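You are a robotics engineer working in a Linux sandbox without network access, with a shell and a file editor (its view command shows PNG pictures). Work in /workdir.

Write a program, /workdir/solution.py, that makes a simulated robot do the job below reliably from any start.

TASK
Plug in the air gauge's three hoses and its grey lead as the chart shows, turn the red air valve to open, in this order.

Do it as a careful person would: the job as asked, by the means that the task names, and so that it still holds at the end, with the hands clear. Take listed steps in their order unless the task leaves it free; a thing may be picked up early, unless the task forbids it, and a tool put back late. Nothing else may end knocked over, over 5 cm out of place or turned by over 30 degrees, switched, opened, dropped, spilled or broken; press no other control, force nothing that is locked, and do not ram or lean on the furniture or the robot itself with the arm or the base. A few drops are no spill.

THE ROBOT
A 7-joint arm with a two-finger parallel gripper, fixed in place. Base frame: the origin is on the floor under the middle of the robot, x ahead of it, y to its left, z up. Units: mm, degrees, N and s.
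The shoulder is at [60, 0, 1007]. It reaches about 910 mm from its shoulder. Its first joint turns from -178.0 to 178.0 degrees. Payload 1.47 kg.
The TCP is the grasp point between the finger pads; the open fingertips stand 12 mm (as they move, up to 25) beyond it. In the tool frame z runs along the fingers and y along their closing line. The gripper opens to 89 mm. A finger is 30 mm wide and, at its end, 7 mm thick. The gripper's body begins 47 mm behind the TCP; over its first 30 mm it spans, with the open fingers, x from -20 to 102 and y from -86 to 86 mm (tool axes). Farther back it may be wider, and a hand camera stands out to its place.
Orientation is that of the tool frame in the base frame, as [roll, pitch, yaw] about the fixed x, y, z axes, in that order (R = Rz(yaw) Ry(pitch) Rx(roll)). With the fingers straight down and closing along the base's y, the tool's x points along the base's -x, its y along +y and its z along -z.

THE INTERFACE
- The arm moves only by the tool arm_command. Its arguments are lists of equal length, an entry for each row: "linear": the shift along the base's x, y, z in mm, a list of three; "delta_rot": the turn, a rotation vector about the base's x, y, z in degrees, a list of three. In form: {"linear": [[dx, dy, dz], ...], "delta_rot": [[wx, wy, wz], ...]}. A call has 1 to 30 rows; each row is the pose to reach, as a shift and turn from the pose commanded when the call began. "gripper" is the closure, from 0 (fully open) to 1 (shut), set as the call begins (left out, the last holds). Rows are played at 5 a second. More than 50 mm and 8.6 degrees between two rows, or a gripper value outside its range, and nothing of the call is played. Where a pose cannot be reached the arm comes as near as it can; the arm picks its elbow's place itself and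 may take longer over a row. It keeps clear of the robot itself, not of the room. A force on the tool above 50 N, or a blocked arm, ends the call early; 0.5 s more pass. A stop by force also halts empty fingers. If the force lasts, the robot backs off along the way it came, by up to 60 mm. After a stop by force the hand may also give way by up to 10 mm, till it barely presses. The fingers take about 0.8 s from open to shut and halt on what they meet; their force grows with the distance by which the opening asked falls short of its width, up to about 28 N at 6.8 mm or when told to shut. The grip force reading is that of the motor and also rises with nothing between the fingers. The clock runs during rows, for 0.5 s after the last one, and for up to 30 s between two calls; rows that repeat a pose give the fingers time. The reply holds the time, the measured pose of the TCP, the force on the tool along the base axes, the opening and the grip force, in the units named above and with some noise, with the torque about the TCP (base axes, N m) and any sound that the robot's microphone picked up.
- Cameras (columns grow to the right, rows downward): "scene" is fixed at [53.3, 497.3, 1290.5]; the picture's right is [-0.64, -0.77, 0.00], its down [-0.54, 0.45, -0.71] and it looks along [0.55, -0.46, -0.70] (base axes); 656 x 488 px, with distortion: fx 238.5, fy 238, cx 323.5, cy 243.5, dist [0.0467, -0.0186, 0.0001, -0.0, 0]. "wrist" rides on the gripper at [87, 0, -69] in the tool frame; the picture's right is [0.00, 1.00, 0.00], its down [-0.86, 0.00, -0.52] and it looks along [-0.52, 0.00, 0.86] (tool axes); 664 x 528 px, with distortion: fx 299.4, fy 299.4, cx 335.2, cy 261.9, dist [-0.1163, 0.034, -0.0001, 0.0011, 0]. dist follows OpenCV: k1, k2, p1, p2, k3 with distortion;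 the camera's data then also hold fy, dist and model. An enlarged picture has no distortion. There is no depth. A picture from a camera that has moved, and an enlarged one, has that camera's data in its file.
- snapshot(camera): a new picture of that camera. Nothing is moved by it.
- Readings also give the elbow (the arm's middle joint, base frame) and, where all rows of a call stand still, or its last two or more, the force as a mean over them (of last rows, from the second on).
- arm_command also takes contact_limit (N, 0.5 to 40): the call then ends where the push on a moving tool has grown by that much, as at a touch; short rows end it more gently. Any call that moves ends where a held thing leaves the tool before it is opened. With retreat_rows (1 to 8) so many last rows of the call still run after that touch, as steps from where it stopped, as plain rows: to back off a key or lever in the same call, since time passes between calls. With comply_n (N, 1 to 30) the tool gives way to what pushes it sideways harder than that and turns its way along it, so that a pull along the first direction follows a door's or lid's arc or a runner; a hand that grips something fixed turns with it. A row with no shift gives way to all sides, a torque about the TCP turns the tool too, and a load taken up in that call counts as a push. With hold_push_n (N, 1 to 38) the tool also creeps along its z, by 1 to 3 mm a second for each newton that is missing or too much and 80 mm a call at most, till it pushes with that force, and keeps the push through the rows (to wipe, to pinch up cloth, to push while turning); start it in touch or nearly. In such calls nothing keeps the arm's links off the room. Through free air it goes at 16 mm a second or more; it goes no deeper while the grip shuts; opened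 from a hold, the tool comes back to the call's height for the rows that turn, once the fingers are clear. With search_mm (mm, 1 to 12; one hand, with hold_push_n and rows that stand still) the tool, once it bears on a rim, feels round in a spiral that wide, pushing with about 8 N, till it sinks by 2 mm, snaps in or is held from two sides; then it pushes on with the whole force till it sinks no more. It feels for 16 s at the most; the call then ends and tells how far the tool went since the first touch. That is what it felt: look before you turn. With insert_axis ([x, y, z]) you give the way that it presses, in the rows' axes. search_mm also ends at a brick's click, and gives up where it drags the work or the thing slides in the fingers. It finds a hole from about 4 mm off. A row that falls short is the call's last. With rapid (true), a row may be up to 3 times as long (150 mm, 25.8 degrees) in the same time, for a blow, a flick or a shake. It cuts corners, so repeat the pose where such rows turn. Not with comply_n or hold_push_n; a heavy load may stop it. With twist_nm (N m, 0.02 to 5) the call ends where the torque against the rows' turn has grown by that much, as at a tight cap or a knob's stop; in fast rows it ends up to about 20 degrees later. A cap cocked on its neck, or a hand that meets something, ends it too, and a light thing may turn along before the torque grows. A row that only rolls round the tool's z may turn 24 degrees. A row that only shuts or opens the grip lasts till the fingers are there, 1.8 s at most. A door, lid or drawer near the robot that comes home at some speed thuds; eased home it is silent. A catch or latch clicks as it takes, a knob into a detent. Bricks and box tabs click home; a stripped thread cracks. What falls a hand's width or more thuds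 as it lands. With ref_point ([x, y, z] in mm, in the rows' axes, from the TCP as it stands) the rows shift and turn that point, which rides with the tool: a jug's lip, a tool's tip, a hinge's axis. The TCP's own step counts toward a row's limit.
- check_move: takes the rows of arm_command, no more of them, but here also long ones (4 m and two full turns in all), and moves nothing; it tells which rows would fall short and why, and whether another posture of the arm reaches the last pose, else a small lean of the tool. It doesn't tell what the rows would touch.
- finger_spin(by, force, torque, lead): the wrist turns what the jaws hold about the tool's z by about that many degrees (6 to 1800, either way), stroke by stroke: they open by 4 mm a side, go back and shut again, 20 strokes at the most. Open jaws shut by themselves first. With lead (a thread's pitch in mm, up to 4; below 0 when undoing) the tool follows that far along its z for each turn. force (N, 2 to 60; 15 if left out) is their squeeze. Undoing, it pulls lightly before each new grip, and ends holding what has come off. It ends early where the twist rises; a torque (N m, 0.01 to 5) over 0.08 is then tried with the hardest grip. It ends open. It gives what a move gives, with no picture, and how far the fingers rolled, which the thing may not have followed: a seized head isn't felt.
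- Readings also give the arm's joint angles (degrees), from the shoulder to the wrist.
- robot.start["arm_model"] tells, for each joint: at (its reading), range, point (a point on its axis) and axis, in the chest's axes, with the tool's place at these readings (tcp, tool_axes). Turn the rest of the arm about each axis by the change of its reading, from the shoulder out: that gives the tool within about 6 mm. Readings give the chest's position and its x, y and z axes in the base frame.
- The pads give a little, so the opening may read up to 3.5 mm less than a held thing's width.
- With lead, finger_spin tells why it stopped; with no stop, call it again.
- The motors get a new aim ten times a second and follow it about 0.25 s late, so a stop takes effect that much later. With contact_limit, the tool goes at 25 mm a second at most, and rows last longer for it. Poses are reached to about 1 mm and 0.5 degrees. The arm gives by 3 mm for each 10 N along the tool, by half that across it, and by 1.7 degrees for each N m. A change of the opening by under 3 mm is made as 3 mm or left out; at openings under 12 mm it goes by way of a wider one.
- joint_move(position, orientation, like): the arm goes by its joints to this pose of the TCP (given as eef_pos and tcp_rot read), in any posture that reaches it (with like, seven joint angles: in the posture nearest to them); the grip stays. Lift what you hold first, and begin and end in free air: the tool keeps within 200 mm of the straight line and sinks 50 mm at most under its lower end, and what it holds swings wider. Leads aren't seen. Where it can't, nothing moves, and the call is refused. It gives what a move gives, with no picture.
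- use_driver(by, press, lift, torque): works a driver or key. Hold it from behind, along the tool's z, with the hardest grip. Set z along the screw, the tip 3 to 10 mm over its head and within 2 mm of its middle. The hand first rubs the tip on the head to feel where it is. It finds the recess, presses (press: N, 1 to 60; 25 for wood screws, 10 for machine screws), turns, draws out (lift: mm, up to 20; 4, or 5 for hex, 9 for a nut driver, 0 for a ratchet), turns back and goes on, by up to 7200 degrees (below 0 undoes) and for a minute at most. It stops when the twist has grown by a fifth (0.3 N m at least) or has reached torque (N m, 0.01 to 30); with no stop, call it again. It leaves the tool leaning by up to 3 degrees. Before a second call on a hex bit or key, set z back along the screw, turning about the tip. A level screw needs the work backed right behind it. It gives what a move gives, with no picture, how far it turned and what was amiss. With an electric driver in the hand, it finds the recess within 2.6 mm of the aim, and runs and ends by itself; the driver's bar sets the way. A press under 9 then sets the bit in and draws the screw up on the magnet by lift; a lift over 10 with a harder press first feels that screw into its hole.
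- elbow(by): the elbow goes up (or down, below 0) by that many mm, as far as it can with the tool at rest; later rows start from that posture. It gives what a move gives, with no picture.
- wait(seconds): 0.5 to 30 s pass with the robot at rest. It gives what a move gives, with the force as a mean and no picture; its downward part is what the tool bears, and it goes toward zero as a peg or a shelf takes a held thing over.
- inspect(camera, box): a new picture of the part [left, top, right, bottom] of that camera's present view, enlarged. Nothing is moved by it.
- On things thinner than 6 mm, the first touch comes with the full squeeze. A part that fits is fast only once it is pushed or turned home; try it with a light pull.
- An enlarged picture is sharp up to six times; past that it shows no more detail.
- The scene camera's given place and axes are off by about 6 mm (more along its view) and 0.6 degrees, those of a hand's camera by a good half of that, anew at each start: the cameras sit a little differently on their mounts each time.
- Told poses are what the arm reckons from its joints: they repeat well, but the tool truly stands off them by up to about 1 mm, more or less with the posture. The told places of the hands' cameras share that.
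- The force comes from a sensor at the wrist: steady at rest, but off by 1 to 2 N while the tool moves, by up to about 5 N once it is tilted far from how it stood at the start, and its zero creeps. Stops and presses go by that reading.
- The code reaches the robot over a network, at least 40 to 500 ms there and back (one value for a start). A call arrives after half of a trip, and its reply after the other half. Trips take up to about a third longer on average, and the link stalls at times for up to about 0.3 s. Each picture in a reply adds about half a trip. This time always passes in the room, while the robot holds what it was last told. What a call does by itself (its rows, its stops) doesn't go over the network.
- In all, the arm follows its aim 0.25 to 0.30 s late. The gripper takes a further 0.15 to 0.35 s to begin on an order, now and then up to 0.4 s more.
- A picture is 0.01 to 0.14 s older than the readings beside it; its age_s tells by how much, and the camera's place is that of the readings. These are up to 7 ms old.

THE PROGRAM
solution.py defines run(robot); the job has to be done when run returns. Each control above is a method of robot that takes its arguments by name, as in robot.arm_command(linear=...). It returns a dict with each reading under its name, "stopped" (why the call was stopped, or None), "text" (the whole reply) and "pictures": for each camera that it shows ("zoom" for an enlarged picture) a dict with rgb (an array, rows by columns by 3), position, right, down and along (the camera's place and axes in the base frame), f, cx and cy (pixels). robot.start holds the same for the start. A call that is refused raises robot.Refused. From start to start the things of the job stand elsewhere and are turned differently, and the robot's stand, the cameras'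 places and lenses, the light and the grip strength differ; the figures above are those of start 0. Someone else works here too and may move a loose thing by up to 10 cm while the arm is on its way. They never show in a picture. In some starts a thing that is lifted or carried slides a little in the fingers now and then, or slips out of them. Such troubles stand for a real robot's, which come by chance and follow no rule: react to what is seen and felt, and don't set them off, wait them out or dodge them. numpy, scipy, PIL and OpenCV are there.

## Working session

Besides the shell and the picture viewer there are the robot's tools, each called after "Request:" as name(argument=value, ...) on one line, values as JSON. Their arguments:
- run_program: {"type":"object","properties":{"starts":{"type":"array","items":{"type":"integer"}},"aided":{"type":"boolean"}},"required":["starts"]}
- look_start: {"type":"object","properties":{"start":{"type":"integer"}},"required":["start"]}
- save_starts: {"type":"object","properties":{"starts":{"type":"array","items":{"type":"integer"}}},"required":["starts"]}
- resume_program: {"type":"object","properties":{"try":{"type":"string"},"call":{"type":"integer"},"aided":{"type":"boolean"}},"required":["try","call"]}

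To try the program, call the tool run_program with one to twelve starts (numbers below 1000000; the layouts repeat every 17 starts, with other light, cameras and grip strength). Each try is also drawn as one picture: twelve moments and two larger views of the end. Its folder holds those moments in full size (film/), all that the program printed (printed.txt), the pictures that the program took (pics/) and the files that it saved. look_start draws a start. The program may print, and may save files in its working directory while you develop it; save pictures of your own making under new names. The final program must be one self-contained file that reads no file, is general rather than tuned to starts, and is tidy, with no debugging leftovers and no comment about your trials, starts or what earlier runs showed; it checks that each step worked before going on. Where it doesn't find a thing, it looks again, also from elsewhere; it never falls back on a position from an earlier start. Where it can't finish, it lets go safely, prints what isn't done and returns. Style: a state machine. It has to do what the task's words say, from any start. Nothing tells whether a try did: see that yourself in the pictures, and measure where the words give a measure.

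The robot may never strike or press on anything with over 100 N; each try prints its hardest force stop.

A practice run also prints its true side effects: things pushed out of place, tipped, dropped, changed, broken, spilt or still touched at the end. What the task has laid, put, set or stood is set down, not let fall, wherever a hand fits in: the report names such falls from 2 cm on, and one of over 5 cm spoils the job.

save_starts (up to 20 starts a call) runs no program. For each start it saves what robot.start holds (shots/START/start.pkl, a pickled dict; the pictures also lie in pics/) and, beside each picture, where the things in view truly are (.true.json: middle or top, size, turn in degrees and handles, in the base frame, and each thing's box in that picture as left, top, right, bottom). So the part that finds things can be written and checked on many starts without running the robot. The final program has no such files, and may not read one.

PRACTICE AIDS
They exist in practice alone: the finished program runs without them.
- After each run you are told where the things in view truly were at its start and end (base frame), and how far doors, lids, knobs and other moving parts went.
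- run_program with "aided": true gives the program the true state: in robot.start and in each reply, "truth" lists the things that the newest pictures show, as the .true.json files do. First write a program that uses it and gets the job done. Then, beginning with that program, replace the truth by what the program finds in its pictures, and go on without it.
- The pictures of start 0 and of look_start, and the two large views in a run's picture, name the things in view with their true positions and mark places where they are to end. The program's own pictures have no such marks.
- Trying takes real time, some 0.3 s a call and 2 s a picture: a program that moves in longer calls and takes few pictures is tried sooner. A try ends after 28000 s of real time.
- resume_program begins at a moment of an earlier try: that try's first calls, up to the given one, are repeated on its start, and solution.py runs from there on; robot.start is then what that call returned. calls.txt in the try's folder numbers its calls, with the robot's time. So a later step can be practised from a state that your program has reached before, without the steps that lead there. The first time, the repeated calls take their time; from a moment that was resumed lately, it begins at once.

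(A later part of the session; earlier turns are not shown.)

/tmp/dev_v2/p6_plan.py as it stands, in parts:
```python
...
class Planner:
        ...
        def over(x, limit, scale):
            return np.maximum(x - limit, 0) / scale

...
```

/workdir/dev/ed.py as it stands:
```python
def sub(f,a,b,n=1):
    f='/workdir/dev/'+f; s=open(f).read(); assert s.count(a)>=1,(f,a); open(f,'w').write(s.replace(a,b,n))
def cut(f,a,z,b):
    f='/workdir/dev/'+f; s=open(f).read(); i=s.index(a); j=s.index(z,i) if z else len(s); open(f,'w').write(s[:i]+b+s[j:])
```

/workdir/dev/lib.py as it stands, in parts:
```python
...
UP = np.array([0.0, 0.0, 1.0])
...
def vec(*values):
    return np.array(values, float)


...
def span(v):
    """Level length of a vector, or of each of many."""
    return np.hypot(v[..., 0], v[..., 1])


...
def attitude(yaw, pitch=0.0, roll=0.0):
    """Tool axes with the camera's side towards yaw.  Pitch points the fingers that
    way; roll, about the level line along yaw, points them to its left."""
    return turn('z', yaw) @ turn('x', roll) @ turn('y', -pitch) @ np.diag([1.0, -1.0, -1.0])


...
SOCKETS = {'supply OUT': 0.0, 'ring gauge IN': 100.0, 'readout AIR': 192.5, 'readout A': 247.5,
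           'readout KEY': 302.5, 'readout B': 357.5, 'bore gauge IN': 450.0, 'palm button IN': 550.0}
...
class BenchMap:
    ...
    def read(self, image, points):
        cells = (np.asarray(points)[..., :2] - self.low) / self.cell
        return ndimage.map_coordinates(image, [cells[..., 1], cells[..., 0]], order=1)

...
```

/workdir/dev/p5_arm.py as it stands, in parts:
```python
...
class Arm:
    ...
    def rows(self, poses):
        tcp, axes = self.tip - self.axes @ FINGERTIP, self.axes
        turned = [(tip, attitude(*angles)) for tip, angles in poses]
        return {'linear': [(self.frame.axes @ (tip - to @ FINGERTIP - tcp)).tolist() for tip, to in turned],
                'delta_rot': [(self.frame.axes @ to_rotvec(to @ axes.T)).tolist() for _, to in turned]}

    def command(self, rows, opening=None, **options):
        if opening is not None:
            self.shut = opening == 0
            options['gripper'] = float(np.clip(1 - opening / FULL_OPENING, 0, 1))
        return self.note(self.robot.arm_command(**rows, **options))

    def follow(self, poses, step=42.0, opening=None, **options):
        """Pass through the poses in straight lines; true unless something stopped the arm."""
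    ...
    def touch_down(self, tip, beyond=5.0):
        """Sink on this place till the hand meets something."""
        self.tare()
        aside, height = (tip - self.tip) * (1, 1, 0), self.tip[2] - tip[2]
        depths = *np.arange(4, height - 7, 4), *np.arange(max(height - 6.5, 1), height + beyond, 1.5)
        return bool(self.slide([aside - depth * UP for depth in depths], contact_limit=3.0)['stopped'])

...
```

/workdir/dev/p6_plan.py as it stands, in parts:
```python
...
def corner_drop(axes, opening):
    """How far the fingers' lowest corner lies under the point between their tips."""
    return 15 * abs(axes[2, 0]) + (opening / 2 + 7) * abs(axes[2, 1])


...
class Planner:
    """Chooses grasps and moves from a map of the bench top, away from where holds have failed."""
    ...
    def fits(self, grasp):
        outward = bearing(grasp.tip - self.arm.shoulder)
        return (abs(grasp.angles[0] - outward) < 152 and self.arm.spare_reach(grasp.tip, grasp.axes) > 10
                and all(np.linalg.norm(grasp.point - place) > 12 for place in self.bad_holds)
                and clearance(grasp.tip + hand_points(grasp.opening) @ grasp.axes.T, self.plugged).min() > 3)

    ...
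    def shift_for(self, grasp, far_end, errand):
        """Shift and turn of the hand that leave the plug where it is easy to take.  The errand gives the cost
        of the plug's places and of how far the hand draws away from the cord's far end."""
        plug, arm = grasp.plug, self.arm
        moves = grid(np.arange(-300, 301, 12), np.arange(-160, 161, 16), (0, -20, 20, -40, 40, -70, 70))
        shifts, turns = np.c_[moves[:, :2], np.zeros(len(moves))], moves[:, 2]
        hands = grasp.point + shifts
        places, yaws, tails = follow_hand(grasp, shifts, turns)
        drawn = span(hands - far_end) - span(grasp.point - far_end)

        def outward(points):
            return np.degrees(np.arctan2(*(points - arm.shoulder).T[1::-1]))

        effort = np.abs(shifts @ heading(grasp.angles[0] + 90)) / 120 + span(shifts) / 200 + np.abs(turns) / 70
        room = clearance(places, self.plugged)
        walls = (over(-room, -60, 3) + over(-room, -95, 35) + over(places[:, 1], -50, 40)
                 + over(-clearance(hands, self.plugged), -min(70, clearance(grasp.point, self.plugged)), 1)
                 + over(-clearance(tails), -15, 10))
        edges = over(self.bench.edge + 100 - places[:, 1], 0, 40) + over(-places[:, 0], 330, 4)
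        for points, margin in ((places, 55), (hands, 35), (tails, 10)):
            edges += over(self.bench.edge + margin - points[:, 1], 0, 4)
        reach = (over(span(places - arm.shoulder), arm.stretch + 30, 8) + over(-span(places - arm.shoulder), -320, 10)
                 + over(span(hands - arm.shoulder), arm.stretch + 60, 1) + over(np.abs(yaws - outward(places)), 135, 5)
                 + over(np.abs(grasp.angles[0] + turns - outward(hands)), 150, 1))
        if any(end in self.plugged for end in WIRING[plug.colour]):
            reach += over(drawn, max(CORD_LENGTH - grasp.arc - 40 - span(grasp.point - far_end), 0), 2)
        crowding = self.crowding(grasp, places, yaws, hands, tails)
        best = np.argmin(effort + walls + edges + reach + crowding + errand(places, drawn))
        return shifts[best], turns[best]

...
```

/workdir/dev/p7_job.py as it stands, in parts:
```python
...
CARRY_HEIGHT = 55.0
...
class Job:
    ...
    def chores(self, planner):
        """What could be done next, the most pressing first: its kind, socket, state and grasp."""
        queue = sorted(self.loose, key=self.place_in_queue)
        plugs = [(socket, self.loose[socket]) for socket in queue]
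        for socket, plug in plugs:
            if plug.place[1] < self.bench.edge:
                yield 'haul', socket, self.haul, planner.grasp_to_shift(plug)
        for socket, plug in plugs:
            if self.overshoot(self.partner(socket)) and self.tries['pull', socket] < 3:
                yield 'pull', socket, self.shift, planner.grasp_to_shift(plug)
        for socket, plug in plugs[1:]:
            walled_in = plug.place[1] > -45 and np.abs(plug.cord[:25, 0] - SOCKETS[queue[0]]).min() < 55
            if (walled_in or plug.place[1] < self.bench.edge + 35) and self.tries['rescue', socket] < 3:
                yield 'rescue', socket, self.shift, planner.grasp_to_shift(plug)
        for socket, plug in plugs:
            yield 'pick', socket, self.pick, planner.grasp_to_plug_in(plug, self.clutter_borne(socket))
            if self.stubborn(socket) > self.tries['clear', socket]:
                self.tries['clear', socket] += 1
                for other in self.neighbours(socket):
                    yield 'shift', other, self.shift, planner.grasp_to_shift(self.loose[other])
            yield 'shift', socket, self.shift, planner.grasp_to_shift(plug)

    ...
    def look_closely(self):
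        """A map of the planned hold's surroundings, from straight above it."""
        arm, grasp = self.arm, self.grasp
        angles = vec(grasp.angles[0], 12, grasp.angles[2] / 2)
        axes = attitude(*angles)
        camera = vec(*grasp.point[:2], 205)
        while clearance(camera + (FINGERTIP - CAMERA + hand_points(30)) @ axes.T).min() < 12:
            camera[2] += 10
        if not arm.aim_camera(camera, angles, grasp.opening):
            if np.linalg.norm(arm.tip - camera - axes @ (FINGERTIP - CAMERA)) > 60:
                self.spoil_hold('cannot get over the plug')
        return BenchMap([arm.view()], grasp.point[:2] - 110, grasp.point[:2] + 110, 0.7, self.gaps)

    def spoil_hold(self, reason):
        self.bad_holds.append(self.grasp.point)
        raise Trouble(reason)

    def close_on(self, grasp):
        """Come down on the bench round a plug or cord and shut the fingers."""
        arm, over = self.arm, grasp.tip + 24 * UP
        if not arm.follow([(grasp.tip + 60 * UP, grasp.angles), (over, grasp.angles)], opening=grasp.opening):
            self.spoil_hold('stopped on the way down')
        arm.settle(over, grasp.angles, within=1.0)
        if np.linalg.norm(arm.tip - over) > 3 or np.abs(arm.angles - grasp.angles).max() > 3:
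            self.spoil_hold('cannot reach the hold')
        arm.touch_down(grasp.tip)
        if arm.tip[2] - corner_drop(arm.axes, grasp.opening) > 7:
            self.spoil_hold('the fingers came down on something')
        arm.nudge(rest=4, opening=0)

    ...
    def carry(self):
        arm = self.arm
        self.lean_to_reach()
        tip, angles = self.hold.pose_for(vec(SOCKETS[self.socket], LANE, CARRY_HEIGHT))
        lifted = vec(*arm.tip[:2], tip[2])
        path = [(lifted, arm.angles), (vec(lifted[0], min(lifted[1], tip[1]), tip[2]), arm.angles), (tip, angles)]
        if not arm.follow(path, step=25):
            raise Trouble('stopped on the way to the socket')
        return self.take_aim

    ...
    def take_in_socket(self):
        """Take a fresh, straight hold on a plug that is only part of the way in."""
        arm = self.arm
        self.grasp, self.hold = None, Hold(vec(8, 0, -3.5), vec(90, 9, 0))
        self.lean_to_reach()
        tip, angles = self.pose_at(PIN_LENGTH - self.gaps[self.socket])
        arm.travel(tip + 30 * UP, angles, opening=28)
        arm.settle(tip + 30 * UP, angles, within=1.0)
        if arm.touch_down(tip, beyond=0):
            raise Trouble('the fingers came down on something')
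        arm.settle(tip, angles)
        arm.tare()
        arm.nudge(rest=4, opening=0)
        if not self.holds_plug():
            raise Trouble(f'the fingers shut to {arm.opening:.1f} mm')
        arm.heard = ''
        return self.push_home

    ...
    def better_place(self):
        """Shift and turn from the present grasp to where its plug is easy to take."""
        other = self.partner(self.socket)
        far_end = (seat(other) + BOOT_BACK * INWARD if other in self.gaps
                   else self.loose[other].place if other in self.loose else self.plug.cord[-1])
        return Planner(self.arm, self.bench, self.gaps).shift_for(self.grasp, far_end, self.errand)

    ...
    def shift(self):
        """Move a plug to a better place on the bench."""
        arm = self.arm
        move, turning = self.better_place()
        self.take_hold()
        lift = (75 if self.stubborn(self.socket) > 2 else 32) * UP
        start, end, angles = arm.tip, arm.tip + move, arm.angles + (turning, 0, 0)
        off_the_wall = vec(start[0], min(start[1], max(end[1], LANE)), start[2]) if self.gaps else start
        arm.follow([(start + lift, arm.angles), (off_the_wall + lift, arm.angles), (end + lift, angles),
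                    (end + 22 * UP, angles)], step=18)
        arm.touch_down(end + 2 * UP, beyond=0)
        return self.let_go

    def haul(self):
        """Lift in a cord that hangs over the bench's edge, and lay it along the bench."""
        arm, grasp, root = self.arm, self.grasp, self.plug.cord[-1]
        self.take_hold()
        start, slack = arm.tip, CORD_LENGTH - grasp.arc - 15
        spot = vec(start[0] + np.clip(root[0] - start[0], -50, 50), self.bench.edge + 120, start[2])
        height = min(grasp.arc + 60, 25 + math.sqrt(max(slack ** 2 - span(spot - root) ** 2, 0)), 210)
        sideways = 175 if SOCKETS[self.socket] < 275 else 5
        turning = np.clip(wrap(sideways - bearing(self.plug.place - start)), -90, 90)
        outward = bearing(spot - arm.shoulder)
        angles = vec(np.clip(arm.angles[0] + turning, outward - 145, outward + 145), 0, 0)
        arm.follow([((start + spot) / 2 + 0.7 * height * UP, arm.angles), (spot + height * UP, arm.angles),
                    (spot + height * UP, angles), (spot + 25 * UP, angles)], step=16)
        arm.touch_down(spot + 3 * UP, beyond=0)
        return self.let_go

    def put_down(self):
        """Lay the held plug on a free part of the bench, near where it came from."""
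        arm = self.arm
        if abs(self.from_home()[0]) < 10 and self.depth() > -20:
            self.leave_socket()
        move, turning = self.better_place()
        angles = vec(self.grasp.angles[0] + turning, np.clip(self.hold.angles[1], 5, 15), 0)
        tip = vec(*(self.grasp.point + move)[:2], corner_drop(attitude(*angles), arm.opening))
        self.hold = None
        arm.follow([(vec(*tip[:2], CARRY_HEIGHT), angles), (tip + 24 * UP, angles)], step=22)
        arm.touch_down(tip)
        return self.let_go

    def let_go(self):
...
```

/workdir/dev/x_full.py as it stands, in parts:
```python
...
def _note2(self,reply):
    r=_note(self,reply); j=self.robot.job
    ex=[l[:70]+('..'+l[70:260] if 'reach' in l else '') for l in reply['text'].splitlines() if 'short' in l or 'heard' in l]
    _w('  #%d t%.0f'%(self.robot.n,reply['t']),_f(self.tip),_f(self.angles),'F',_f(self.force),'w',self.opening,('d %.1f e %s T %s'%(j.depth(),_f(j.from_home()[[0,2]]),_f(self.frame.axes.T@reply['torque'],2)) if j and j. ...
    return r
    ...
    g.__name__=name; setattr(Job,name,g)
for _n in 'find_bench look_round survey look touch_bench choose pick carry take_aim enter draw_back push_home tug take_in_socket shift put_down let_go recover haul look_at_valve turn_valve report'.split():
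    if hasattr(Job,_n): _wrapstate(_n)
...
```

View /workdir/runs/017_start4/film.png

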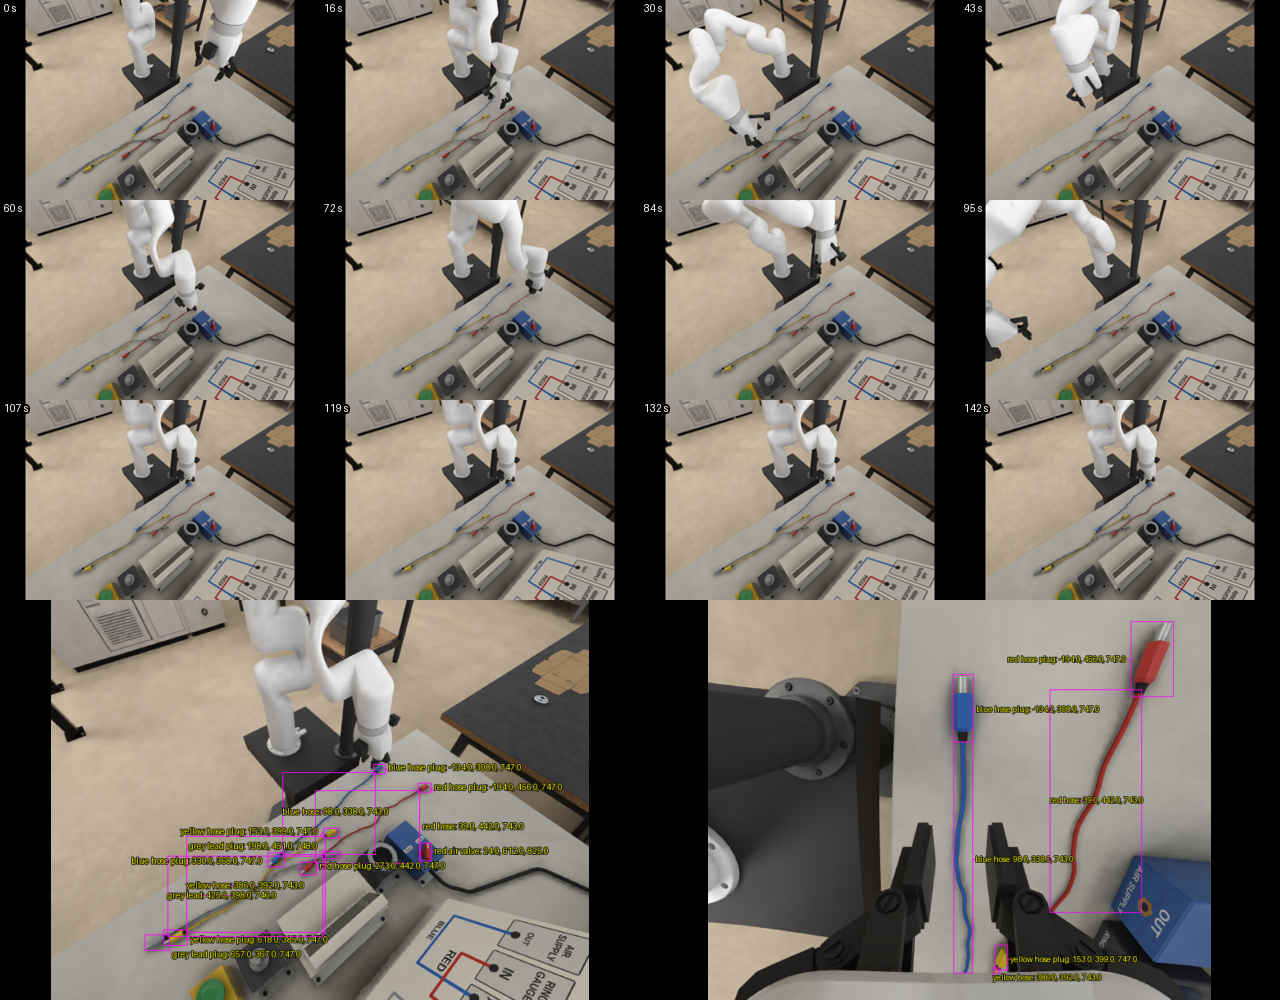

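```bash
cd /workdir && python3 - <<'E'
import sys; sys.path.insert(0,'/workdir/dev')
from ed import *
sub('p5_arm.py','''    def command(self''','''    def reaches(self, poses):
        return 'would fall short' not in self.robot.check_move(**self.rows(poses))

    def command(self''')
sub('p6_plan.py',"all(np.linalg.norm(grasp.point - place) > 12 for place in self.bad_holds)","all(span(grasp.point - place) > radius for place, radius in self.bad_holds)")
sub('p6_plan.py',"        if any(end in self.plugged","        reach += sum(over(-span(places - place), -radius - 15, 5) for place, radius in self.bad_holds)\n        if any(end in self.plugged")
f='p7_job.py'
sub(f,"self.spoil_hold('cannot get over the plug')","self.spoil_hold('cannot get over the plug', 40)")
sub(f,'''    def spoil_hold(self, reason):
        self.bad_holds.append(self.grasp.point)''','''    def spoil_hold(self, reason, radius=12):
        self.bad_holds.append((self.grasp.point, radius))''')
sub(f,'''        if not arm.follow([(grasp.tip + 60 * UP, grasp.angles), (over, grasp.angles)], opening=grasp.opening):
''','''        path = [(grasp.tip + 60 * UP, grasp.angles), (over, grasp.angles)]
        if not arm.reaches(path + [(grasp.tip, grasp.angles)]):
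            self.spoil_hold('the hold is out of reach', 40)
        if not arm.follow(path, opening=grasp.opening):
''')
sub(f,"self.spoil_hold('cannot reach the hold')","self.spoil_hold('the hand does not get to the hold', 40)")
sub(f,"self.tries['pull', socket] < 3","self.tries['pull', socket] < 4")
sub(f,"return Planner(self.arm, self.bench, self.gaps).shift_for(","return Planner(self.arm, self.bench, self.gaps, self.bad_holds).shift_for(")
sub(f,'''        arm.follow([(start + lift, arm.angles), (off_the_wall + lift, arm.angles), (end + lift, angles),
                    (end + 22 * UP, angles)], step=18)
        arm.touch_down(end + 2 * UP, beyond=0)
        return self.let_go
''','''        arm.follow([(start + lift, arm.angles), (off_the_wall + lift, arm.angles), (end + lift, angles)], step=18)
        return self.set_down
''')
sub(f,'''                    (spot + height * UP, angles), (spot + 25 * UP, angles)], step=16)
        arm.touch_down(spot + 3 * UP, beyond=0)
        return self.let_go
''','''                    (spot + height * UP, angles)], step=16)
        return self.set_down
''')
sub(f,'''        tip = vec(*(self.grasp.point + move)[:2], corner_drop(attitude(*angles), arm.opening))
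        self.hold = None
        arm.follow([(vec(*tip[:2], CARRY_HEIGHT), angles), (tip + 24 * UP, angles)], step=22)
        arm.touch_down(tip)
        return self.let_go
''','''        self.hold = None
        arm.follow([(vec(*(self.grasp.point + move)[:2], CARRY_HEIGHT), angles)], step=22)
        return self.set_down

    def set_down(self):
        """Lower what is held onto the bench, wherever the hand has got to."""
        arm = self.arm
        tip = vec(*arm.tip[:2], corner_drop(arm.axes, arm.opening) + 1.5)
        if arm.tip[2] > tip[2] + 40:
            arm.follow([(tip + 30 * UP, arm.angles)], step=16)
        arm.touch_down(tip, beyond=0)
        return self.let_go
''')
sub(f,'''        if not arm.follow(path, step=25):
''','''        low, high = sorted((lifted[0], tip[0]))
        may_snag = any(low < SOCKETS[socket] < high for socket in self.gaps)
        if not arm.follow(path, step=25, **({'contact_limit': 15.0} if may_snag else {})):
''')
s=open('/workdir/dev/x_full.py').read()
s=s.replace("put_down let_go","put_down set_down let_go").replace("+('..'+l[70:260] if 'reach' in l else '')","+(l[70:120] if 'reach' in l else '')")
open('/workdir/dev/x_full.py','w').write(s)
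E
dev/build.sh dbg.py x_full.py; python3 dev/t_choose.py runs/015_start10:{2,3}
```

```text
runs/015_start10:2 shift {('shift', 'readout B'): 1} [290. -78.   2.] 24.0 [-28.   0.   0.] 0 (array([ 48., -32.,   0.]), np.float64(0.0)) t 1.1 0.1 0.0
runs/015_start10:3 pick {('pick', 'readout B'): 1} [252. -57.   7.] 0 [150.   9.  -5.] 1 None t 1.3 0.0 0.0
```

Request:
run_program(starts=[18,2,20,22,7,8,9,11,12,14,16])

```text
start 18: the program ran to its end; ended at 727 s after 528 calls; force stops 0; side effects: none; picture: runs/018_start18/film.png
truly, at the start (base frame, mm): blue hose middle [370.0, -171.0, 743.0]; blue hose plug middle [359.0, 63.0, 747.0], turned 3.0 degrees; blue hose plug middle [381.0, -405.0, 747.0], turned 3.0 degrees; red hose middle [424.0, -129.0, 743.0]; red hose plug middle [397.0, 104.0, 747.0], turned 6.0 degrees; red hose plug middle [449.0, -362.0, 747.0], turned 6.0 degrees; yellow hose middle [319.0, -400.0, 743.0]; yellow hose plug middle [309.0, -166.0, 747.0], turned 2.0 degrees; yellow hose plug middle [329.0, -634.0, 747.0], turned 2.0 degrees; grey lead middle [443.0, -470.0, 745.0]; grey lead plug middle [460.0, -238.0, 748.0], turned -12.0 degrees; grey lead plug middle [446.0, -704.0, 747.0], turned 1.0 degrees; red air valve middle [612.0, 26.0, 825.0], turned to 0.0 degrees (shut 0.0, open 90.0)
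truly, at the end (base frame, mm): blue hose middle [386.0, -69.0, 761.0]; blue hose plug middle [502.0, 25.0, 780.0], turned -90.0 degrees; blue hose plug middle [503.0, -167.0, 780.0], turned 90.0 degrees; red hose middle [385.0, -147.0, 760.0]; red hose plug middle [503.0, -75.0, 780.0], turned -90.0 degrees; red hose plug middle [503.0, -222.0, 780.0], turned 90.0 degrees; yellow hose middle [380.0, -368.0, 762.0]; yellow hose plug middle [503.0, -332.0, 780.0], turned -89.0 degrees; yellow hose plug middle [503.0, -425.0, 780.0], turned 90.0 degrees; grey lead middle [396.0, -400.0, 759.0]; grey lead plug middle [503.0, -277.0, 780.0], turned -90.0 degrees; grey lead plug middle [503.0, -525.0, 780.0], turned 90.0 degrees; red air valve middle [612.0, 24.0, 825.0], turned to 90.0 degrees (shut 0.0, open 90.0)
truly, parts that move: red air valve turns from 0 (shut) to 90 (open) degrees: 0 at the start, 0 to 90 on the way, 90 at the end
look: it found no way there; nothing moved
look: it found no way there; nothing moved
look: it found no way there; nothing moved
look: it found no way there; nothing moved
look: it found no way there; nothing moved
look: it found no way there; nothing moved
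look: it found no way there; nothing moved
look: it found no way there; nothing moved
look: it found no way there; nothing moved
look: it found no way there; nothing moved
look: it found no way there; nothing moved
look: it found no way there; nothing moved
look: it found no way there; nothing moved
look: it found no way there; nothing moved
look: it found no way there; nothing moved
look: it found no way there; nothing moved
look: it found no way there; nothing moved
look: it found no way there; nothing moved
look: it found no way there; nothing moved
look: it found no way there; nothing moved
look: it found no way there; nothing moved
look: it found no way there; nothing moved
look: it found no way there; nothing moved
look: it found no way there; nothing moved
look: it found no way there; nothing moved
look: it found no way there; nothing moved
look: it found no way there; nothing moved
look: it found no way there; nothing moved
look: it found no way there; nothing moved
look: it found no way there; nothing moved
look: it found no way there; nothing moved
look: it found no way there; nothing moved
look: it found no way there; nothing moved
look: it found no way there; nothing moved
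look: it found no way there; nothing moved
look: it found no way there; nothing moved
look: it found no way there; nothing moved
look: it found no way there; nothing moved
look: it found no way there; nothing moved
look: it found no way there; nothing moved
look: it found no way there; nothing moved
look: it found no way there; nothing moved
look: it found no way there; nothing moved
look: it found no way there; nothing moved
look: it found no way there; nothing moved
look: it found no way there; nothing moved
look: it found no way there; nothing moved
look: it found no way there; nothing moved
all is plugged in and the air is on

start 2: the program ran to its end; ended at 675 s after 508 calls; force stops 0; side effects: none; picture: runs/018_start2/film.png
truly, at the start (base frame, mm): blue hose middle [359.0, -95.0, 743.0]; blue hose plug middle [364.0, 139.0, 747.0], turned -1.0 degrees; blue hose plug middle [355.0, -329.0, 747.0], turned -1.0 degrees; red hose middle [436.0, -99.0, 743.0]; red hose plug middle [445.0, 135.0, 747.0], turned -2.0 degrees; red hose plug middle [425.0, -333.0, 747.0], turned -2.0 degrees; yellow hose middle [304.0, -325.0, 743.0]; yellow hose plug middle [280.0, -92.0, 747.0], turned 6.0 degrees; yellow hose plug middle [327.0, -558.0, 747.0], turned 6.0 degrees; grey lead middle [376.0, -438.0, 743.0]; grey lead plug middle [391.0, -204.0, 747.0], turned -4.0 degrees; grey lead plug middle [361.0, -671.0, 747.0], turned -4.0 degrees; red air valve middle [612.0, 26.0, 825.0], turned to 0.0 degrees (shut 0.0, open 90.0)
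truly, at the end (base frame, mm): blue hose middle [387.0, -69.0, 760.0]; blue hose plug middle [503.0, 25.0, 780.0], turned -90.0 degrees; blue hose plug middle [503.0, -167.0, 780.0], turned 90.0 degrees; red hose middle [385.0, -147.0, 759.0]; red hose plug middle [503.0, -75.0, 780.0], turned -90.0 degrees; red hose plug middle [503.0, -222.0, 780.0], turned 90.0 degrees; yellow hose middle [381.0, -368.0, 760.0]; yellow hose plug middle [503.0, -332.0, 780.0], turned -90.0 degrees; yellow hose plug middle [503.0, -425.0, 780.0], turned 91.0 degrees; grey lead middle [395.0, -400.0, 759.0]; grey lead plug middle [503.0, -277.0, 780.0], turned -90.0 degrees; grey lead plug middle [503.0, -525.0, 780.0], turned 91.0 degrees; red air valve middle [612.0, 24.0, 825.0], turned to 90.0 degrees (shut 0.0, open 90.0)
truly, parts that move: red air valve turns from 0 (shut) to 90 (open) degrees: 0 at the start, 0 to 90 on the way, 90 at the end
look: it found no way there; nothing moved
look: it found no way there; nothing moved
look: it found no way there; nothing moved
look: it found no way there; nothing moved
look: it found no way there; nothing moved
look: it found no way there; nothing moved
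look: it found no way there; nothing moved
look: it found no way there; nothing moved
look: it found no way there; nothing moved
look: it found no way there; nothing moved
look: it found no way there; nothing moved
look: it found no way there; nothing moved
look: it found no way there; nothing moved
look: it found no way there; nothing moved
look: it found no way there; nothing moved
look: it found no way there; nothing moved
look: it found no way there; nothing moved
look: it found no way there; nothing moved
look: it found no way there; nothing moved
look: it found no way there; nothing moved
look: it found no way there; nothing moved
look: it found no way there; nothing moved
look: it found no way there; nothing moved
look: it found no way there; nothing moved
look: it found no way there; nothing moved
look: it found no way there; nothing moved
look: it found no way there; nothing moved
look: it found no way there; nothing moved
look: it found no way there; nothing moved
look: it found no way there; nothing moved
look: it found no way there; nothing moved
look: it found no way there; nothing moved
look: it found no way there; nothing moved
look: it found no way there; nothing moved
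look: it found no way there; nothing moved
look: it found no way there; nothing moved
look: it found no way there; nothing moved
look: it found no way there; nothing moved
look: it found no way there; nothing moved
look: it found no way there; nothing moved
look: it found no way there; nothing moved
look: it found no way there; nothing moved
look: it found no way there; nothing moved
look: it found no way there; nothing moved
look: it found no way there; nothing moved
look: it found no way there; nothing moved
look: it found no way there; nothing moved
look: it found no way there; nothing moved
all is plugged in and the air is on

start 20: the program ran to its end; ended at 739 s after 454 calls; force stops 0; side effects: none; picture: runs/018_start20/film.png
truly, at the start (base frame, mm): blue hose middle [441.0, 168.0, 743.0]; blue hose plug middle [271.0, 328.0, 747.0], turned 47.0 degrees; blue hose plug middle [611.0, 7.0, 747.0], turned 47.0 degrees; red hose middle [405.0, 329.0, 743.0]; red hose plug middle [219.0, 470.0, 747.0], turned 53.0 degrees; red hose plug middle [591.0, 187.0, 747.0], turned 53.0 degrees; yellow hose middle [572.0, -52.0, 743.0]; yellow hose plug middle [417.0, 123.0, 747.0], turned 42.0 degrees; yellow hose plug middle [728.0, -227.0, 747.0], turned 42.0 degrees; grey lead middle [689.0, 23.0, 743.0]; grey lead plug middle [495.0, 153.0, 747.0], turned 56.0 degrees; grey lead plug middle [884.0, -107.0, 747.0], turned 56.0 degrees; red air valve middle [450.0, 486.0, 825.0], turned to 0.0 degrees (shut 0.0, open 90.0)
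truly, at the end (base frame, mm): blue hose middle [357.0, 260.0, 761.0]; blue hose plug middle [373.0, 409.0, 780.0], turned -45.0 degrees; blue hose plug middle [509.0, 272.0, 780.0], turned 135.0 degrees; red hose middle [410.0, 206.0, 760.0]; red hose plug middle [444.0, 338.0, 780.0], turned -45.0 degrees; red hose plug middle [548.0, 233.0, 780.0], turned 135.0 degrees; yellow hose middle [565.0, 44.0, 760.0]; yellow hose plug middle [626.0, 156.0, 780.0], turned -45.0 degrees; yellow hose plug middle [692.0, 90.0, 780.0], turned 135.0 degrees; grey lead middle [598.0, 32.0, 759.0]; grey lead plug middle [587.0, 195.0, 780.0], turned -45.0 degrees; grey lead plug middle [762.0, 20.0, 780.0], turned 135.0 degrees; red air valve middle [451.0, 485.0, 825.0], turned to 90.0 degrees (shut 0.0, open 90.0)
truly, parts that move: red air valve turns from 0 (shut) to 90 (open) degrees: 0 at the start, 0 to 90 on the way, 90 at the end
all is plugged in and the air is on

start 22: the program ran to its end; ended at 1090 s after 744 calls; force stops 0; side effects: none; picture: runs/018_start22/film.png
truly, at the start (base frame, mm): blue hose middle [355.0, 249.0, 743.0]; blue hose plug middle [168.0, 390.0, 747.0], turned 52.0 degrees; blue hose plug middle [547.0, 114.0, 747.0], turned 53.0 degrees; red hose middle [410.0, 340.0, 743.0]; red hose plug middle [234.0, 494.0, 747.0], turned 49.0 degrees; red hose plug middle [585.0, 185.0, 747.0], turned 49.0 degrees; yellow hose middle [557.0, 81.0, 743.0]; yellow hose plug middle [432.0, 279.0, 747.0], turned 32.0 degrees; yellow hose plug middle [682.0, -117.0, 747.0], turned 32.0 degrees; grey lead middle [644.0, 34.0, 743.0]; grey lead plug middle [495.0, 214.0, 747.0], turned 40.0 degrees; grey lead plug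 middle [794.0, -146.0, 747.0], turned 40.0 degrees; red air valve middle [485.0, 522.0, 825.0], turned to 0.0 degrees (shut 0.0, open 90.0)
truly, at the end (base frame, mm): blue hose middle [393.0, 295.0, 760.0]; blue hose plug middle [545.0, 308.0, 780.0], turned 135.0 degrees; red hose middle [447.0, 239.0, 759.0]; red hose plug middle [479.0, 373.0, 780.0], turned -45.0 degrees; red hose plug middle [584.0, 269.0, 780.0], turned 135.0 degrees; yellow hose middle [535.0, 43.0, 738.0]; yellow hose plug middle [661.0, 191.0, 780.0], turned -45.0 degrees; yellow hose plug middle [486.0, -41.0, 568.0], turned -52.0 degrees; grey lead middle [633.0, 68.0, 759.0]; grey lead plug middle [622.0, 230.0, 780.0], turned -45.0 degrees; grey lead plug middle [798.0, 55.0, 780.0], turned 135.0 degrees; red air valve middle [485.0, 522.0, 825.0], turned to 0.0 degrees (shut 0.0, open 90.0)
truly, parts that move: red air valve turns from 0 (shut) to 90 (open) degrees: 0 at the start, 0 to 0 on the way, 0 at the end
haul: the yellow cord is no longer where it was
haul: the yellow cord is no longer where it was
haul: the yellow cord is no longer where it was
haul: the fingers shut on nothing
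haul: the yellow cord is no longer where it was
haul: the yellow cord is no longer where it was
haul: the yellow cord is no longer where it was
choose: no plug is to be had
haul: the yellow cord is no longer where it was
haul: the yellow cord is no longer where it was
haul: the yellow cord is no longer where it was
haul: the yellow cord is no longer where it was
haul: the yellow cord is no longer where it was
haul: the yellow cord is no longer where it was
not done: no plug is home in bore gauge IN
not done: the air valve is not open

start 7: the program ran to its end; ended at 750 s after 426 calls; force stops 0; side effects: none; picture: runs/018_start7/film.png
truly, at the start (base frame, mm): blue hose middle [432.0, 176.0, 743.0]; blue hose plug middle [265.0, 340.0, 747.0], turned 46.0 degrees; blue hose plug middle [599.0, 12.0, 747.0], turned 46.0 degrees; red hose middle [429.0, 314.0, 743.0]; red hose plug middle [268.0, 484.0, 747.0], turned 43.0 degrees; red hose plug middle [589.0, 143.0, 747.0], turned 43.0 degrees; yellow hose middle [605.0, -77.0, 743.0]; yellow hose plug middle [428.0, 76.0, 747.0], turned 49.0 degrees; yellow hose plug middle [782.0, -230.0, 747.0], turned 49.0 degrees; grey lead middle [671.0, 61.0, 743.0]; grey lead plug middle [466.0, 172.0, 747.0], turned 61.0 degrees; grey lead plug middle [877.0, -51.0, 747.0], turned 61.0 degrees; red air valve middle [450.0, 486.0, 825.0], turned to 0.0 degrees (shut 0.0, open 90.0)
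truly, at the end (base frame, mm): blue hose middle [357.0, 260.0, 761.0]; blue hose plug middle [373.0, 409.0, 780.0], turned -45.0 degrees; blue hose plug middle [509.0, 272.0, 780.0], turned 135.0 degrees; red hose middle [412.0, 204.0, 759.0]; red hose plug middle [444.0, 338.0, 780.0], turned -46.0 degrees; red hose plug middle [548.0, 234.0, 780.0], turned 135.0 degrees; yellow hose middle [565.0, 43.0, 763.0]; yellow hose plug middle [626.0, 156.0, 780.0], turned -46.0 degrees; yellow hose plug middle [692.0, 90.0, 780.0], turned 135.0 degrees; grey lead middle [598.0, 31.0, 758.0]; grey lead plug middle [587.0, 195.0, 780.0], turned -45.0 degrees; grey lead plug middle [762.0, 20.0, 780.0], turned 135.0 degrees; red air valve middle [451.0, 485.0, 825.0], turned to 90.0 degrees (shut 0.0, open 90.0)
truly, parts that move: red air valve turns from 0 (shut) to 90 (open) degrees: 0 at the start, 0 to 90 on the way, 90 at the end
all is plugged in and the air is on

start 8: the program ran to its end; ended at 890 s after 492 calls; force stops 0; side effects: none; picture: runs/018_start8/film.png
truly, at the start (base frame, mm): blue hose middle [120.0, 391.0, 743.0]; blue hose plug middle [-113.0, 412.0, 747.0], turned 85.0 degrees; blue hose plug middle [353.0, 370.0, 747.0], turned 85.0 degrees; red hose middle [151.0, 475.0, 743.0]; red hose plug middle [-78.0, 524.0, 747.0], turned 78.0 degrees; red hose plug middle [377.0, 414.0, 748.0], turned 70.0 degrees; yellow hose middle [544.0, 338.0, 743.0]; yellow hose plug middle [311.0, 316.0, 747.0], turned 95.0 degrees; yellow hose plug middle [777.0, 359.0, 747.0], turned 95.0 degrees; grey lead middle [387.0, 435.0, 743.0]; grey lead plug middle [154.0, 410.0, 747.0], turned 96.0 degrees; grey lead plug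 middle [619.0, 458.0, 747.0], turned 96.0 degrees; red air valve middle [74.0, 612.0, 825.0], turned to 0.0 degrees (shut 0.0, open 90.0)
truly, at the end (base frame, mm): blue hose middle [169.0, 387.0, 760.0]; blue hose plug middle [75.0, 503.0, 780.0], turned 1.0 degrees; blue hose plug middle [268.0, 503.0, 780.0], turned -180.0 degrees; red hose middle [247.0, 385.0, 759.0]; red hose plug middle [175.0, 503.0, 780.0], turned 0.0 degrees; red hose plug middle [323.0, 503.0, 780.0], turned -180.0 degrees; yellow hose middle [467.0, 381.0, 761.0]; yellow hose plug middle [433.0, 503.0, 780.0], turned -1.0 degrees; yellow hose plug middle [525.0, 503.0, 780.0], turned 180.0 degrees; grey lead middle [471.0, 434.0, 757.0]; grey lead plug middle [377.0, 503.0, 780.0], turned -1.0 degrees; grey lead plug middle [625.0, 503.0, 780.0], turned 0.0 degrees; red air valve middle [76.0, 612.0, 825.0], turned to 90.0 degrees (shut 0.0, open 90.0)
truly, parts that move: red air valve turns from 0 (shut) to 90 (open) degrees: 0 at the start, 0 to 90 on the way, 90 at the end
shift: cannot get over the plug
choose: no plug is to be had
carry: stopped on the way to the socket
all is plugged in and the air is on

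start 9: the program ran to its end; ended at 741 s after 451 calls; force stops 0; side effects: none; picture: runs/018_start9/film.png
truly, at the start (base frame, mm): blue hose middle [235.0, 409.0, 743.0]; blue hose plug middle [2.0, 394.0, 747.0], turned 94.0 degrees; blue hose plug middle [469.0, 424.0, 747.0], turned 94.0 degrees; red hose middle [10.0, 538.0, 743.0]; red hose plug middle [-219.0, 587.0, 747.0], turned 78.0 degrees; red hose plug middle [238.0, 488.0, 747.0], turned 78.0 degrees; yellow hose middle [577.0, 481.0, 743.0]; yellow hose plug middle [348.0, 533.0, 747.0], turned 77.0 degrees; yellow hose plug middle [805.0, 428.0, 747.0], turned 77.0 degrees; grey lead middle [372.0, 470.0, 743.0]; grey lead plug middle [139.0, 482.0, 747.0], turned 87.0 degrees; grey lead plug middle [606.0, 456.0, 747.0], turned 87.0 degrees; red air valve middle [24.0, 662.0, 825.0], turned to 0.0 degrees (shut 0.0, open 90.0)
truly, at the end (base frame, mm): blue hose middle [119.0, 437.0, 760.0]; blue hose plug middle [25.0, 553.0, 780.0], turned 0.0 degrees; blue hose plug middle [218.0, 553.0, 780.0], turned -180.0 degrees; red hose middle [197.0, 435.0, 759.0]; red hose plug middle [125.0, 553.0, 780.0], turned 0.0 degrees; red hose plug middle [273.0, 553.0, 780.0], turned -180.0 degrees; yellow hose middle [410.0, 433.0, 760.0]; yellow hose plug middle [382.0, 553.0, 780.0], turned 0.0 degrees; yellow hose plug middle [475.0, 553.0, 780.0], turned 180.0 degrees; grey lead middle [450.0, 445.0, 759.0]; grey lead plug middle [327.0, 553.0, 780.0], turned 0.0 degrees; grey lead plug middle [575.0, 552.0, 780.0], turned -179.0 degrees; red air valve middle [26.0, 662.0, 825.0], turned to 90.0 degrees (shut 0.0, open 90.0)
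truly, parts that move: red air valve turns from 0 (shut) to 90 (open) degrees: 0 at the start, 0 to 90 on the way, 90 at the end
take_aim: the plug has left the fingers
all is plugged in and the air is on

start 11: the program ran to its end; ended at 787 s after 573 calls; force stops 0; side effects: none; picture: runs/018_start11/film.png
truly, at the start (base frame, mm): blue hose middle [489.0, -8.0, 743.0]; blue hose plug middle [495.0, 226.0, 747.0], turned -1.0 degrees; blue hose plug middle [484.0, -242.0, 747.0], turned -1.0 degrees; red hose middle [462.0, -189.0, 743.0]; red hose plug middle [469.0, 45.0, 747.0], turned -2.0 degrees; red hose plug middle [455.0, -423.0, 747.0], turned -2.0 degrees; yellow hose middle [356.0, -470.0, 743.0]; yellow hose plug middle [337.0, -237.0, 747.0], turned 5.0 degrees; yellow hose plug middle [375.0, -703.0, 747.0], turned 5.0 degrees; grey lead middle [432.0, -411.0, 743.0]; grey lead plug middle [417.0, -178.0, 747.0], turned 4.0 degrees; grey lead plug middle [446.0, -645.0, 747.0], turned 4.0 degrees; red air valve middle [612.0, 26.0, 825.0], turned to 0.0 degrees (shut 0.0, open 90.0)
truly, at the end (base frame, mm): blue hose middle [387.0, -70.0, 760.0]; blue hose plug middle [503.0, 25.0, 780.0], turned -91.0 degrees; blue hose plug middle [503.0, -167.0, 780.0], turned 90.0 degrees; red hose middle [384.0, -148.0, 759.0]; red hose plug middle [503.0, -75.0, 780.0], turned -90.0 degrees; red hose plug middle [503.0, -222.0, 780.0], turned 90.0 degrees; yellow hose middle [381.0, -371.0, 760.0]; yellow hose plug middle [503.0, -332.0, 780.0], turned -90.0 degrees; yellow hose plug middle [503.0, -425.0, 780.0], turned 91.0 degrees; grey lead middle [396.0, -399.0, 758.0]; grey lead plug middle [503.0, -277.0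, 780.0], turned -90.0 degrees; grey lead plug middle [503.0, -525.0, 780.0], turned 90.0 degrees; red air valve middle [612.0, 24.0, 825.0], turned to 90.0 degrees (shut 0.0, open 90.0)
truly, parts that move: red air valve turns from 0 (shut) to 90 (open) degrees: 0 at the start, 0 to 90 on the way, 90 at the end
pick: cannot get over the plug
look: it found no way there; nothing moved
look: it found no way there; nothing moved
look: it found no way there; nothing moved
look: it found no way there; nothing moved
look: it found no way there; nothing moved
look: it found no way there; nothing moved
look: it found no way there; nothing moved
look: it found no way there; nothing moved
look: it found no way there; nothing moved
look: it found no way there; nothing moved
look: it found no way there; nothing moved
look: it found no way there; nothing moved
look: it found no way there; nothing moved
look: it found no way there; nothing moved
look: it found no way there; nothing moved
look: it found no way there; nothing moved
look: it found no way there; nothing moved
look: it found no way there; nothing moved
look: it found no way there; nothing moved
look: it found no way there; nothing moved
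look: it found no way there; nothing moved
look: it found no way there; nothing moved
look: it found no way there; nothing moved
look: it found no way there; nothing moved
look: it found no way there; nothing moved
look: it found no way there; nothing moved
look: it found no way there; nothing moved
look: it found no way there; nothing moved
look: it found no way there; nothing moved
look: it found no way there; nothing moved
look: it found no way there; nothing moved
look: it found no way there; nothing moved
look: it found no way there; nothing moved
look: it found no way there; nothing moved
look: it found no way there; nothing moved
look: it found no way there; nothing moved
look: it found no way there; nothing moved
look: it found no way there; nothing moved
look: it found no way there; nothing moved
look: it found no way there; nothing moved
look: it found no way there; nothing moved
look: it found no way there; nothing moved
look: it found no way there; nothing moved
look: it found no way there; nothing moved
look: it found no way there; nothing moved
look: it found no way there; nothing moved
look: it found no way there; nothing moved
all is plugged in and the air is on

start 12: the program ran to its end; ended at 1075 s after 584 calls; force stops 0; side effects: none; picture: runs/018_start12/film.png
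truly, at the start (base frame, mm): blue hose middle [253.0, 417.0, 746.0]; blue hose plug middle [21.0, 446.0, 747.0], turned 88.0 degrees; blue hose plug middle [479.0, 357.0, 747.0], turned 76.0 degrees; red hose middle [110.0, 476.0, 743.0]; red hose plug middle [-123.0, 501.0, 747.0], turned 84.0 degrees; red hose plug middle [342.0, 450.0, 747.0], turned 84.0 degrees; yellow hose middle [589.0, 353.0, 743.0]; yellow hose plug middle [358.0, 318.0, 747.0], turned 99.0 degrees; yellow hose plug middle [821.0, 388.0, 747.0], turned 99.0 degrees; grey lead middle [408.0, 408.0, 743.0]; grey lead plug middle [176.0, 414.0, 747.0], turned 80.0 degrees; grey lead plug middle [640.0, 399.0, 747.0], turned 80.0 degrees; red air valve middle [74.0, 612.0, 825.0], turned to 0.0 degrees (shut 0.0, open 90.0)
truly, at the end (base frame, mm): blue hose middle [171.0, 386.0, 761.0]; blue hose plug middle [75.0, 503.0, 780.0], turned -1.0 degrees; blue hose plug middle [268.0, 503.0, 780.0], turned -180.0 degrees; red hose middle [249.0, 384.0, 761.0]; red hose plug middle [175.0, 503.0, 780.0], turned 0.0 degrees; red hose plug middle [322.0, 503.0, 780.0], turned 180.0 degrees; yellow hose middle [466.0, 382.0, 759.0]; yellow hose plug middle [433.0, 503.0, 780.0], turned 0.0 degrees; yellow hose plug middle [525.0, 503.0, 780.0], turned -180.0 degrees; grey lead middle [501.0, 393.0, 768.0]; grey lead plug middle [377.0, 503.0, 780.0], turned 1.0 degrees; grey lead plug middle [625.0, 503.0, 780.0], turned -180.0 degrees; red air valve middle [76.0, 612.0, 825.0], turned to 90.0 degrees (shut 0.0, open 90.0)
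truly, parts that move: red air valve turns from 0 (shut) to 90 (open) degrees: 0 at the start, 0 to 90 on the way, 90 at the end
shift: the fingers came down on something
shift: the fingers shut on nothing
all is plugged in and the air is on

start 14: the program ran to its end; ended at 775 s after 468 calls; force stops 0; side effects: none; picture: runs/018_start14/film.png
truly, at the start (base frame, mm): blue hose middle [186.0, 395.0, 744.0]; blue hose plug middle [-46.0, 415.0, 747.0], turned 85.0 degrees; blue hose plug middle [416.0, 355.0, 748.0], turned 71.0 degrees; red hose middle [269.0, 436.0, 743.0]; red hose plug middle [35.0, 427.0, 747.0], turned 92.0 degrees; red hose plug middle [503.0, 445.0, 747.0], turned 92.0 degrees; yellow hose middle [461.0, 304.0, 743.0]; yellow hose plug middle [228.0, 288.0, 747.0], turned 94.0 degrees; yellow hose plug middle [695.0, 319.0, 747.0], turned 94.0 degrees; grey lead middle [440.0, 376.0, 743.0]; grey lead plug middle [207.0, 388.0, 747.0], turned 86.0 degrees; grey lead plug middle [674.0, 361.0, 747.0], turned 87.0 degrees; red air valve middle [74.0, 612.0, 825.0], turned to 0.0 degrees (shut 0.0, open 90.0)
truly, at the end (base frame, mm): blue hose middle [169.0, 387.0, 761.0]; blue hose plug middle [75.0, 503.0, 780.0], turned 0.0 degrees; blue hose plug middle [267.0, 503.0, 780.0], turned 180.0 degrees; red hose middle [247.0, 385.0, 759.0]; red hose plug middle [175.0, 503.0, 780.0], turned 0.0 degrees; red hose plug middle [322.0, 503.0, 780.0], turned 180.0 degrees; yellow hose middle [468.0, 381.0, 761.0]; yellow hose plug middle [432.0, 503.0, 780.0], turned 0.0 degrees; yellow hose plug middle [525.0, 503.0, 780.0], turned 180.0 degrees; grey lead middle [501.0, 394.0, 758.0]; grey lead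 plug middle [377.0, 503.0, 780.0], turned -1.0 degrees; grey lead plug middle [625.0, 503.0, 780.0], turned -179.0 degrees; red air valve middle [76.0, 612.0, 825.0], turned to 90.0 degrees (shut 0.0, open 90.0)
truly, parts that move: red air valve turns from 0 (shut) to 90 (open) degrees: 0 at the start, 0 to 90 on the way, 90 at the end
carry: stopped on the way to the socket
all is plugged in and the air is on

start 16: the program ran to its end; ended at 692 s after 509 calls; force stops 0; side effects: none; picture: runs/018_start16/film.png
truly, at the start (base frame, mm): blue hose middle [366.0, -139.0, 743.0]; blue hose plug middle [365.0, 95.0, 747.0], turned 0.0 degrees; blue hose plug middle [367.0, -373.0, 747.0], turned 0.0 degrees; red hose middle [452.0, -174.0, 743.0]; red hose plug middle [421.0, 58.0, 747.0], turned 8.0 degrees; red hose plug middle [483.0, -406.0, 747.0], turned 8.0 degrees; yellow hose middle [424.0, -471.0, 743.0]; yellow hose plug middle [433.0, -237.0, 747.0], turned -2.0 degrees; grey lead middle [399.0, -338.0, 743.0]; grey lead plug middle [400.0, -104.0, 747.0], turned 0.0 degrees; grey lead plug middle [396.0, -572.0, 747.0], turned 0.0 degrees; red air valve middle [612.0, 26.0, 825.0], turned to 0.0 degrees (shut 0.0, open 90.0)
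truly, at the end (base frame, mm): blue hose middle [387.0, -69.0, 760.0]; blue hose plug middle [503.0, 25.0, 780.0], turned -89.0 degrees; blue hose plug middle [503.0, -167.0, 780.0], turned 90.0 degrees; red hose middle [385.0, -149.0, 759.0]; red hose plug middle [503.0, -75.0, 780.0], turned -90.0 degrees; red hose plug middle [503.0, -222.0, 780.0], turned 90.0 degrees; yellow hose middle [381.0, -381.0, 760.0]; yellow hose plug middle [503.0, -332.0, 780.0], turned -90.0 degrees; yellow hose plug middle [503.0, -425.0, 780.0], turned 90.0 degrees; grey lead middle [394.0, -399.0, 765.0]; grey lead plug middle [503.0, -277.0, 780.0], turned -90.0 degrees; grey lead plug middle [503.0, -525.0, 780.0], turned 90.0 degrees; red air valve middle [612.0, 24.0, 825.0], turned to 90.0 degrees (shut 0.0, open 90.0)
truly, parts that move: red air valve turns from 0 (shut) to 90 (open) degrees: 0 at the start, 0 to 90 on the way, 90 at the end
carry: stopped on the way to the socket
look: it found no way there; nothing moved
look: it found no way there; nothing moved
look: it found no way there; nothing moved
look: it found no way there; nothing moved
look: it found no way there; nothing moved
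look: it found no way there; nothing moved
look: it found no way there; nothing moved
look: it found no way there; nothing moved
look: it found no way there; nothing moved
look: it found no way there; nothing moved
look: it found no way there; nothing moved
look: it found no way there; nothing moved
look: it found no way there; nothing moved
look: it found no way there; nothing moved
look: it found no way there; nothing moved
look: it found no way there; nothing moved
look: it found no way there; nothing moved
look: it found no way there; nothing moved
look: it found no way there; nothing moved
look: it found no way there; nothing moved
look: it found no way there; nothing moved
look: it found no way there; nothing moved
look: it found no way there; nothing moved
look: it found no way there; nothing moved
look: it found no way there; nothing moved
look: it found no way there; nothing moved
look: it found no way there; nothing moved
look: it found no way there; nothing moved
look: it found no way there; nothing moved
look: it found no way there; nothing moved
look: it found no way there; nothing moved
look: it found no way there; nothing moved
look: it found no way there; nothing moved
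look: it found no way there; nothing moved
look: it found no way there; nothing moved
look: it found no way there; nothing moved
look: it found no way there; nothing moved
look: it found no way there; nothing moved
look: it found no way there; nothing moved
look: it found no way there; nothing moved
look: it found no way there; nothing moved
look: it found no way there; nothing moved
look: it found no way there; nothing moved
look: it found no way there; nothing moved
look: it found no way there; nothing moved
look: it found no way there; nothing moved
look: it found no way there; nothing moved
all is plugged in and the air is on
```

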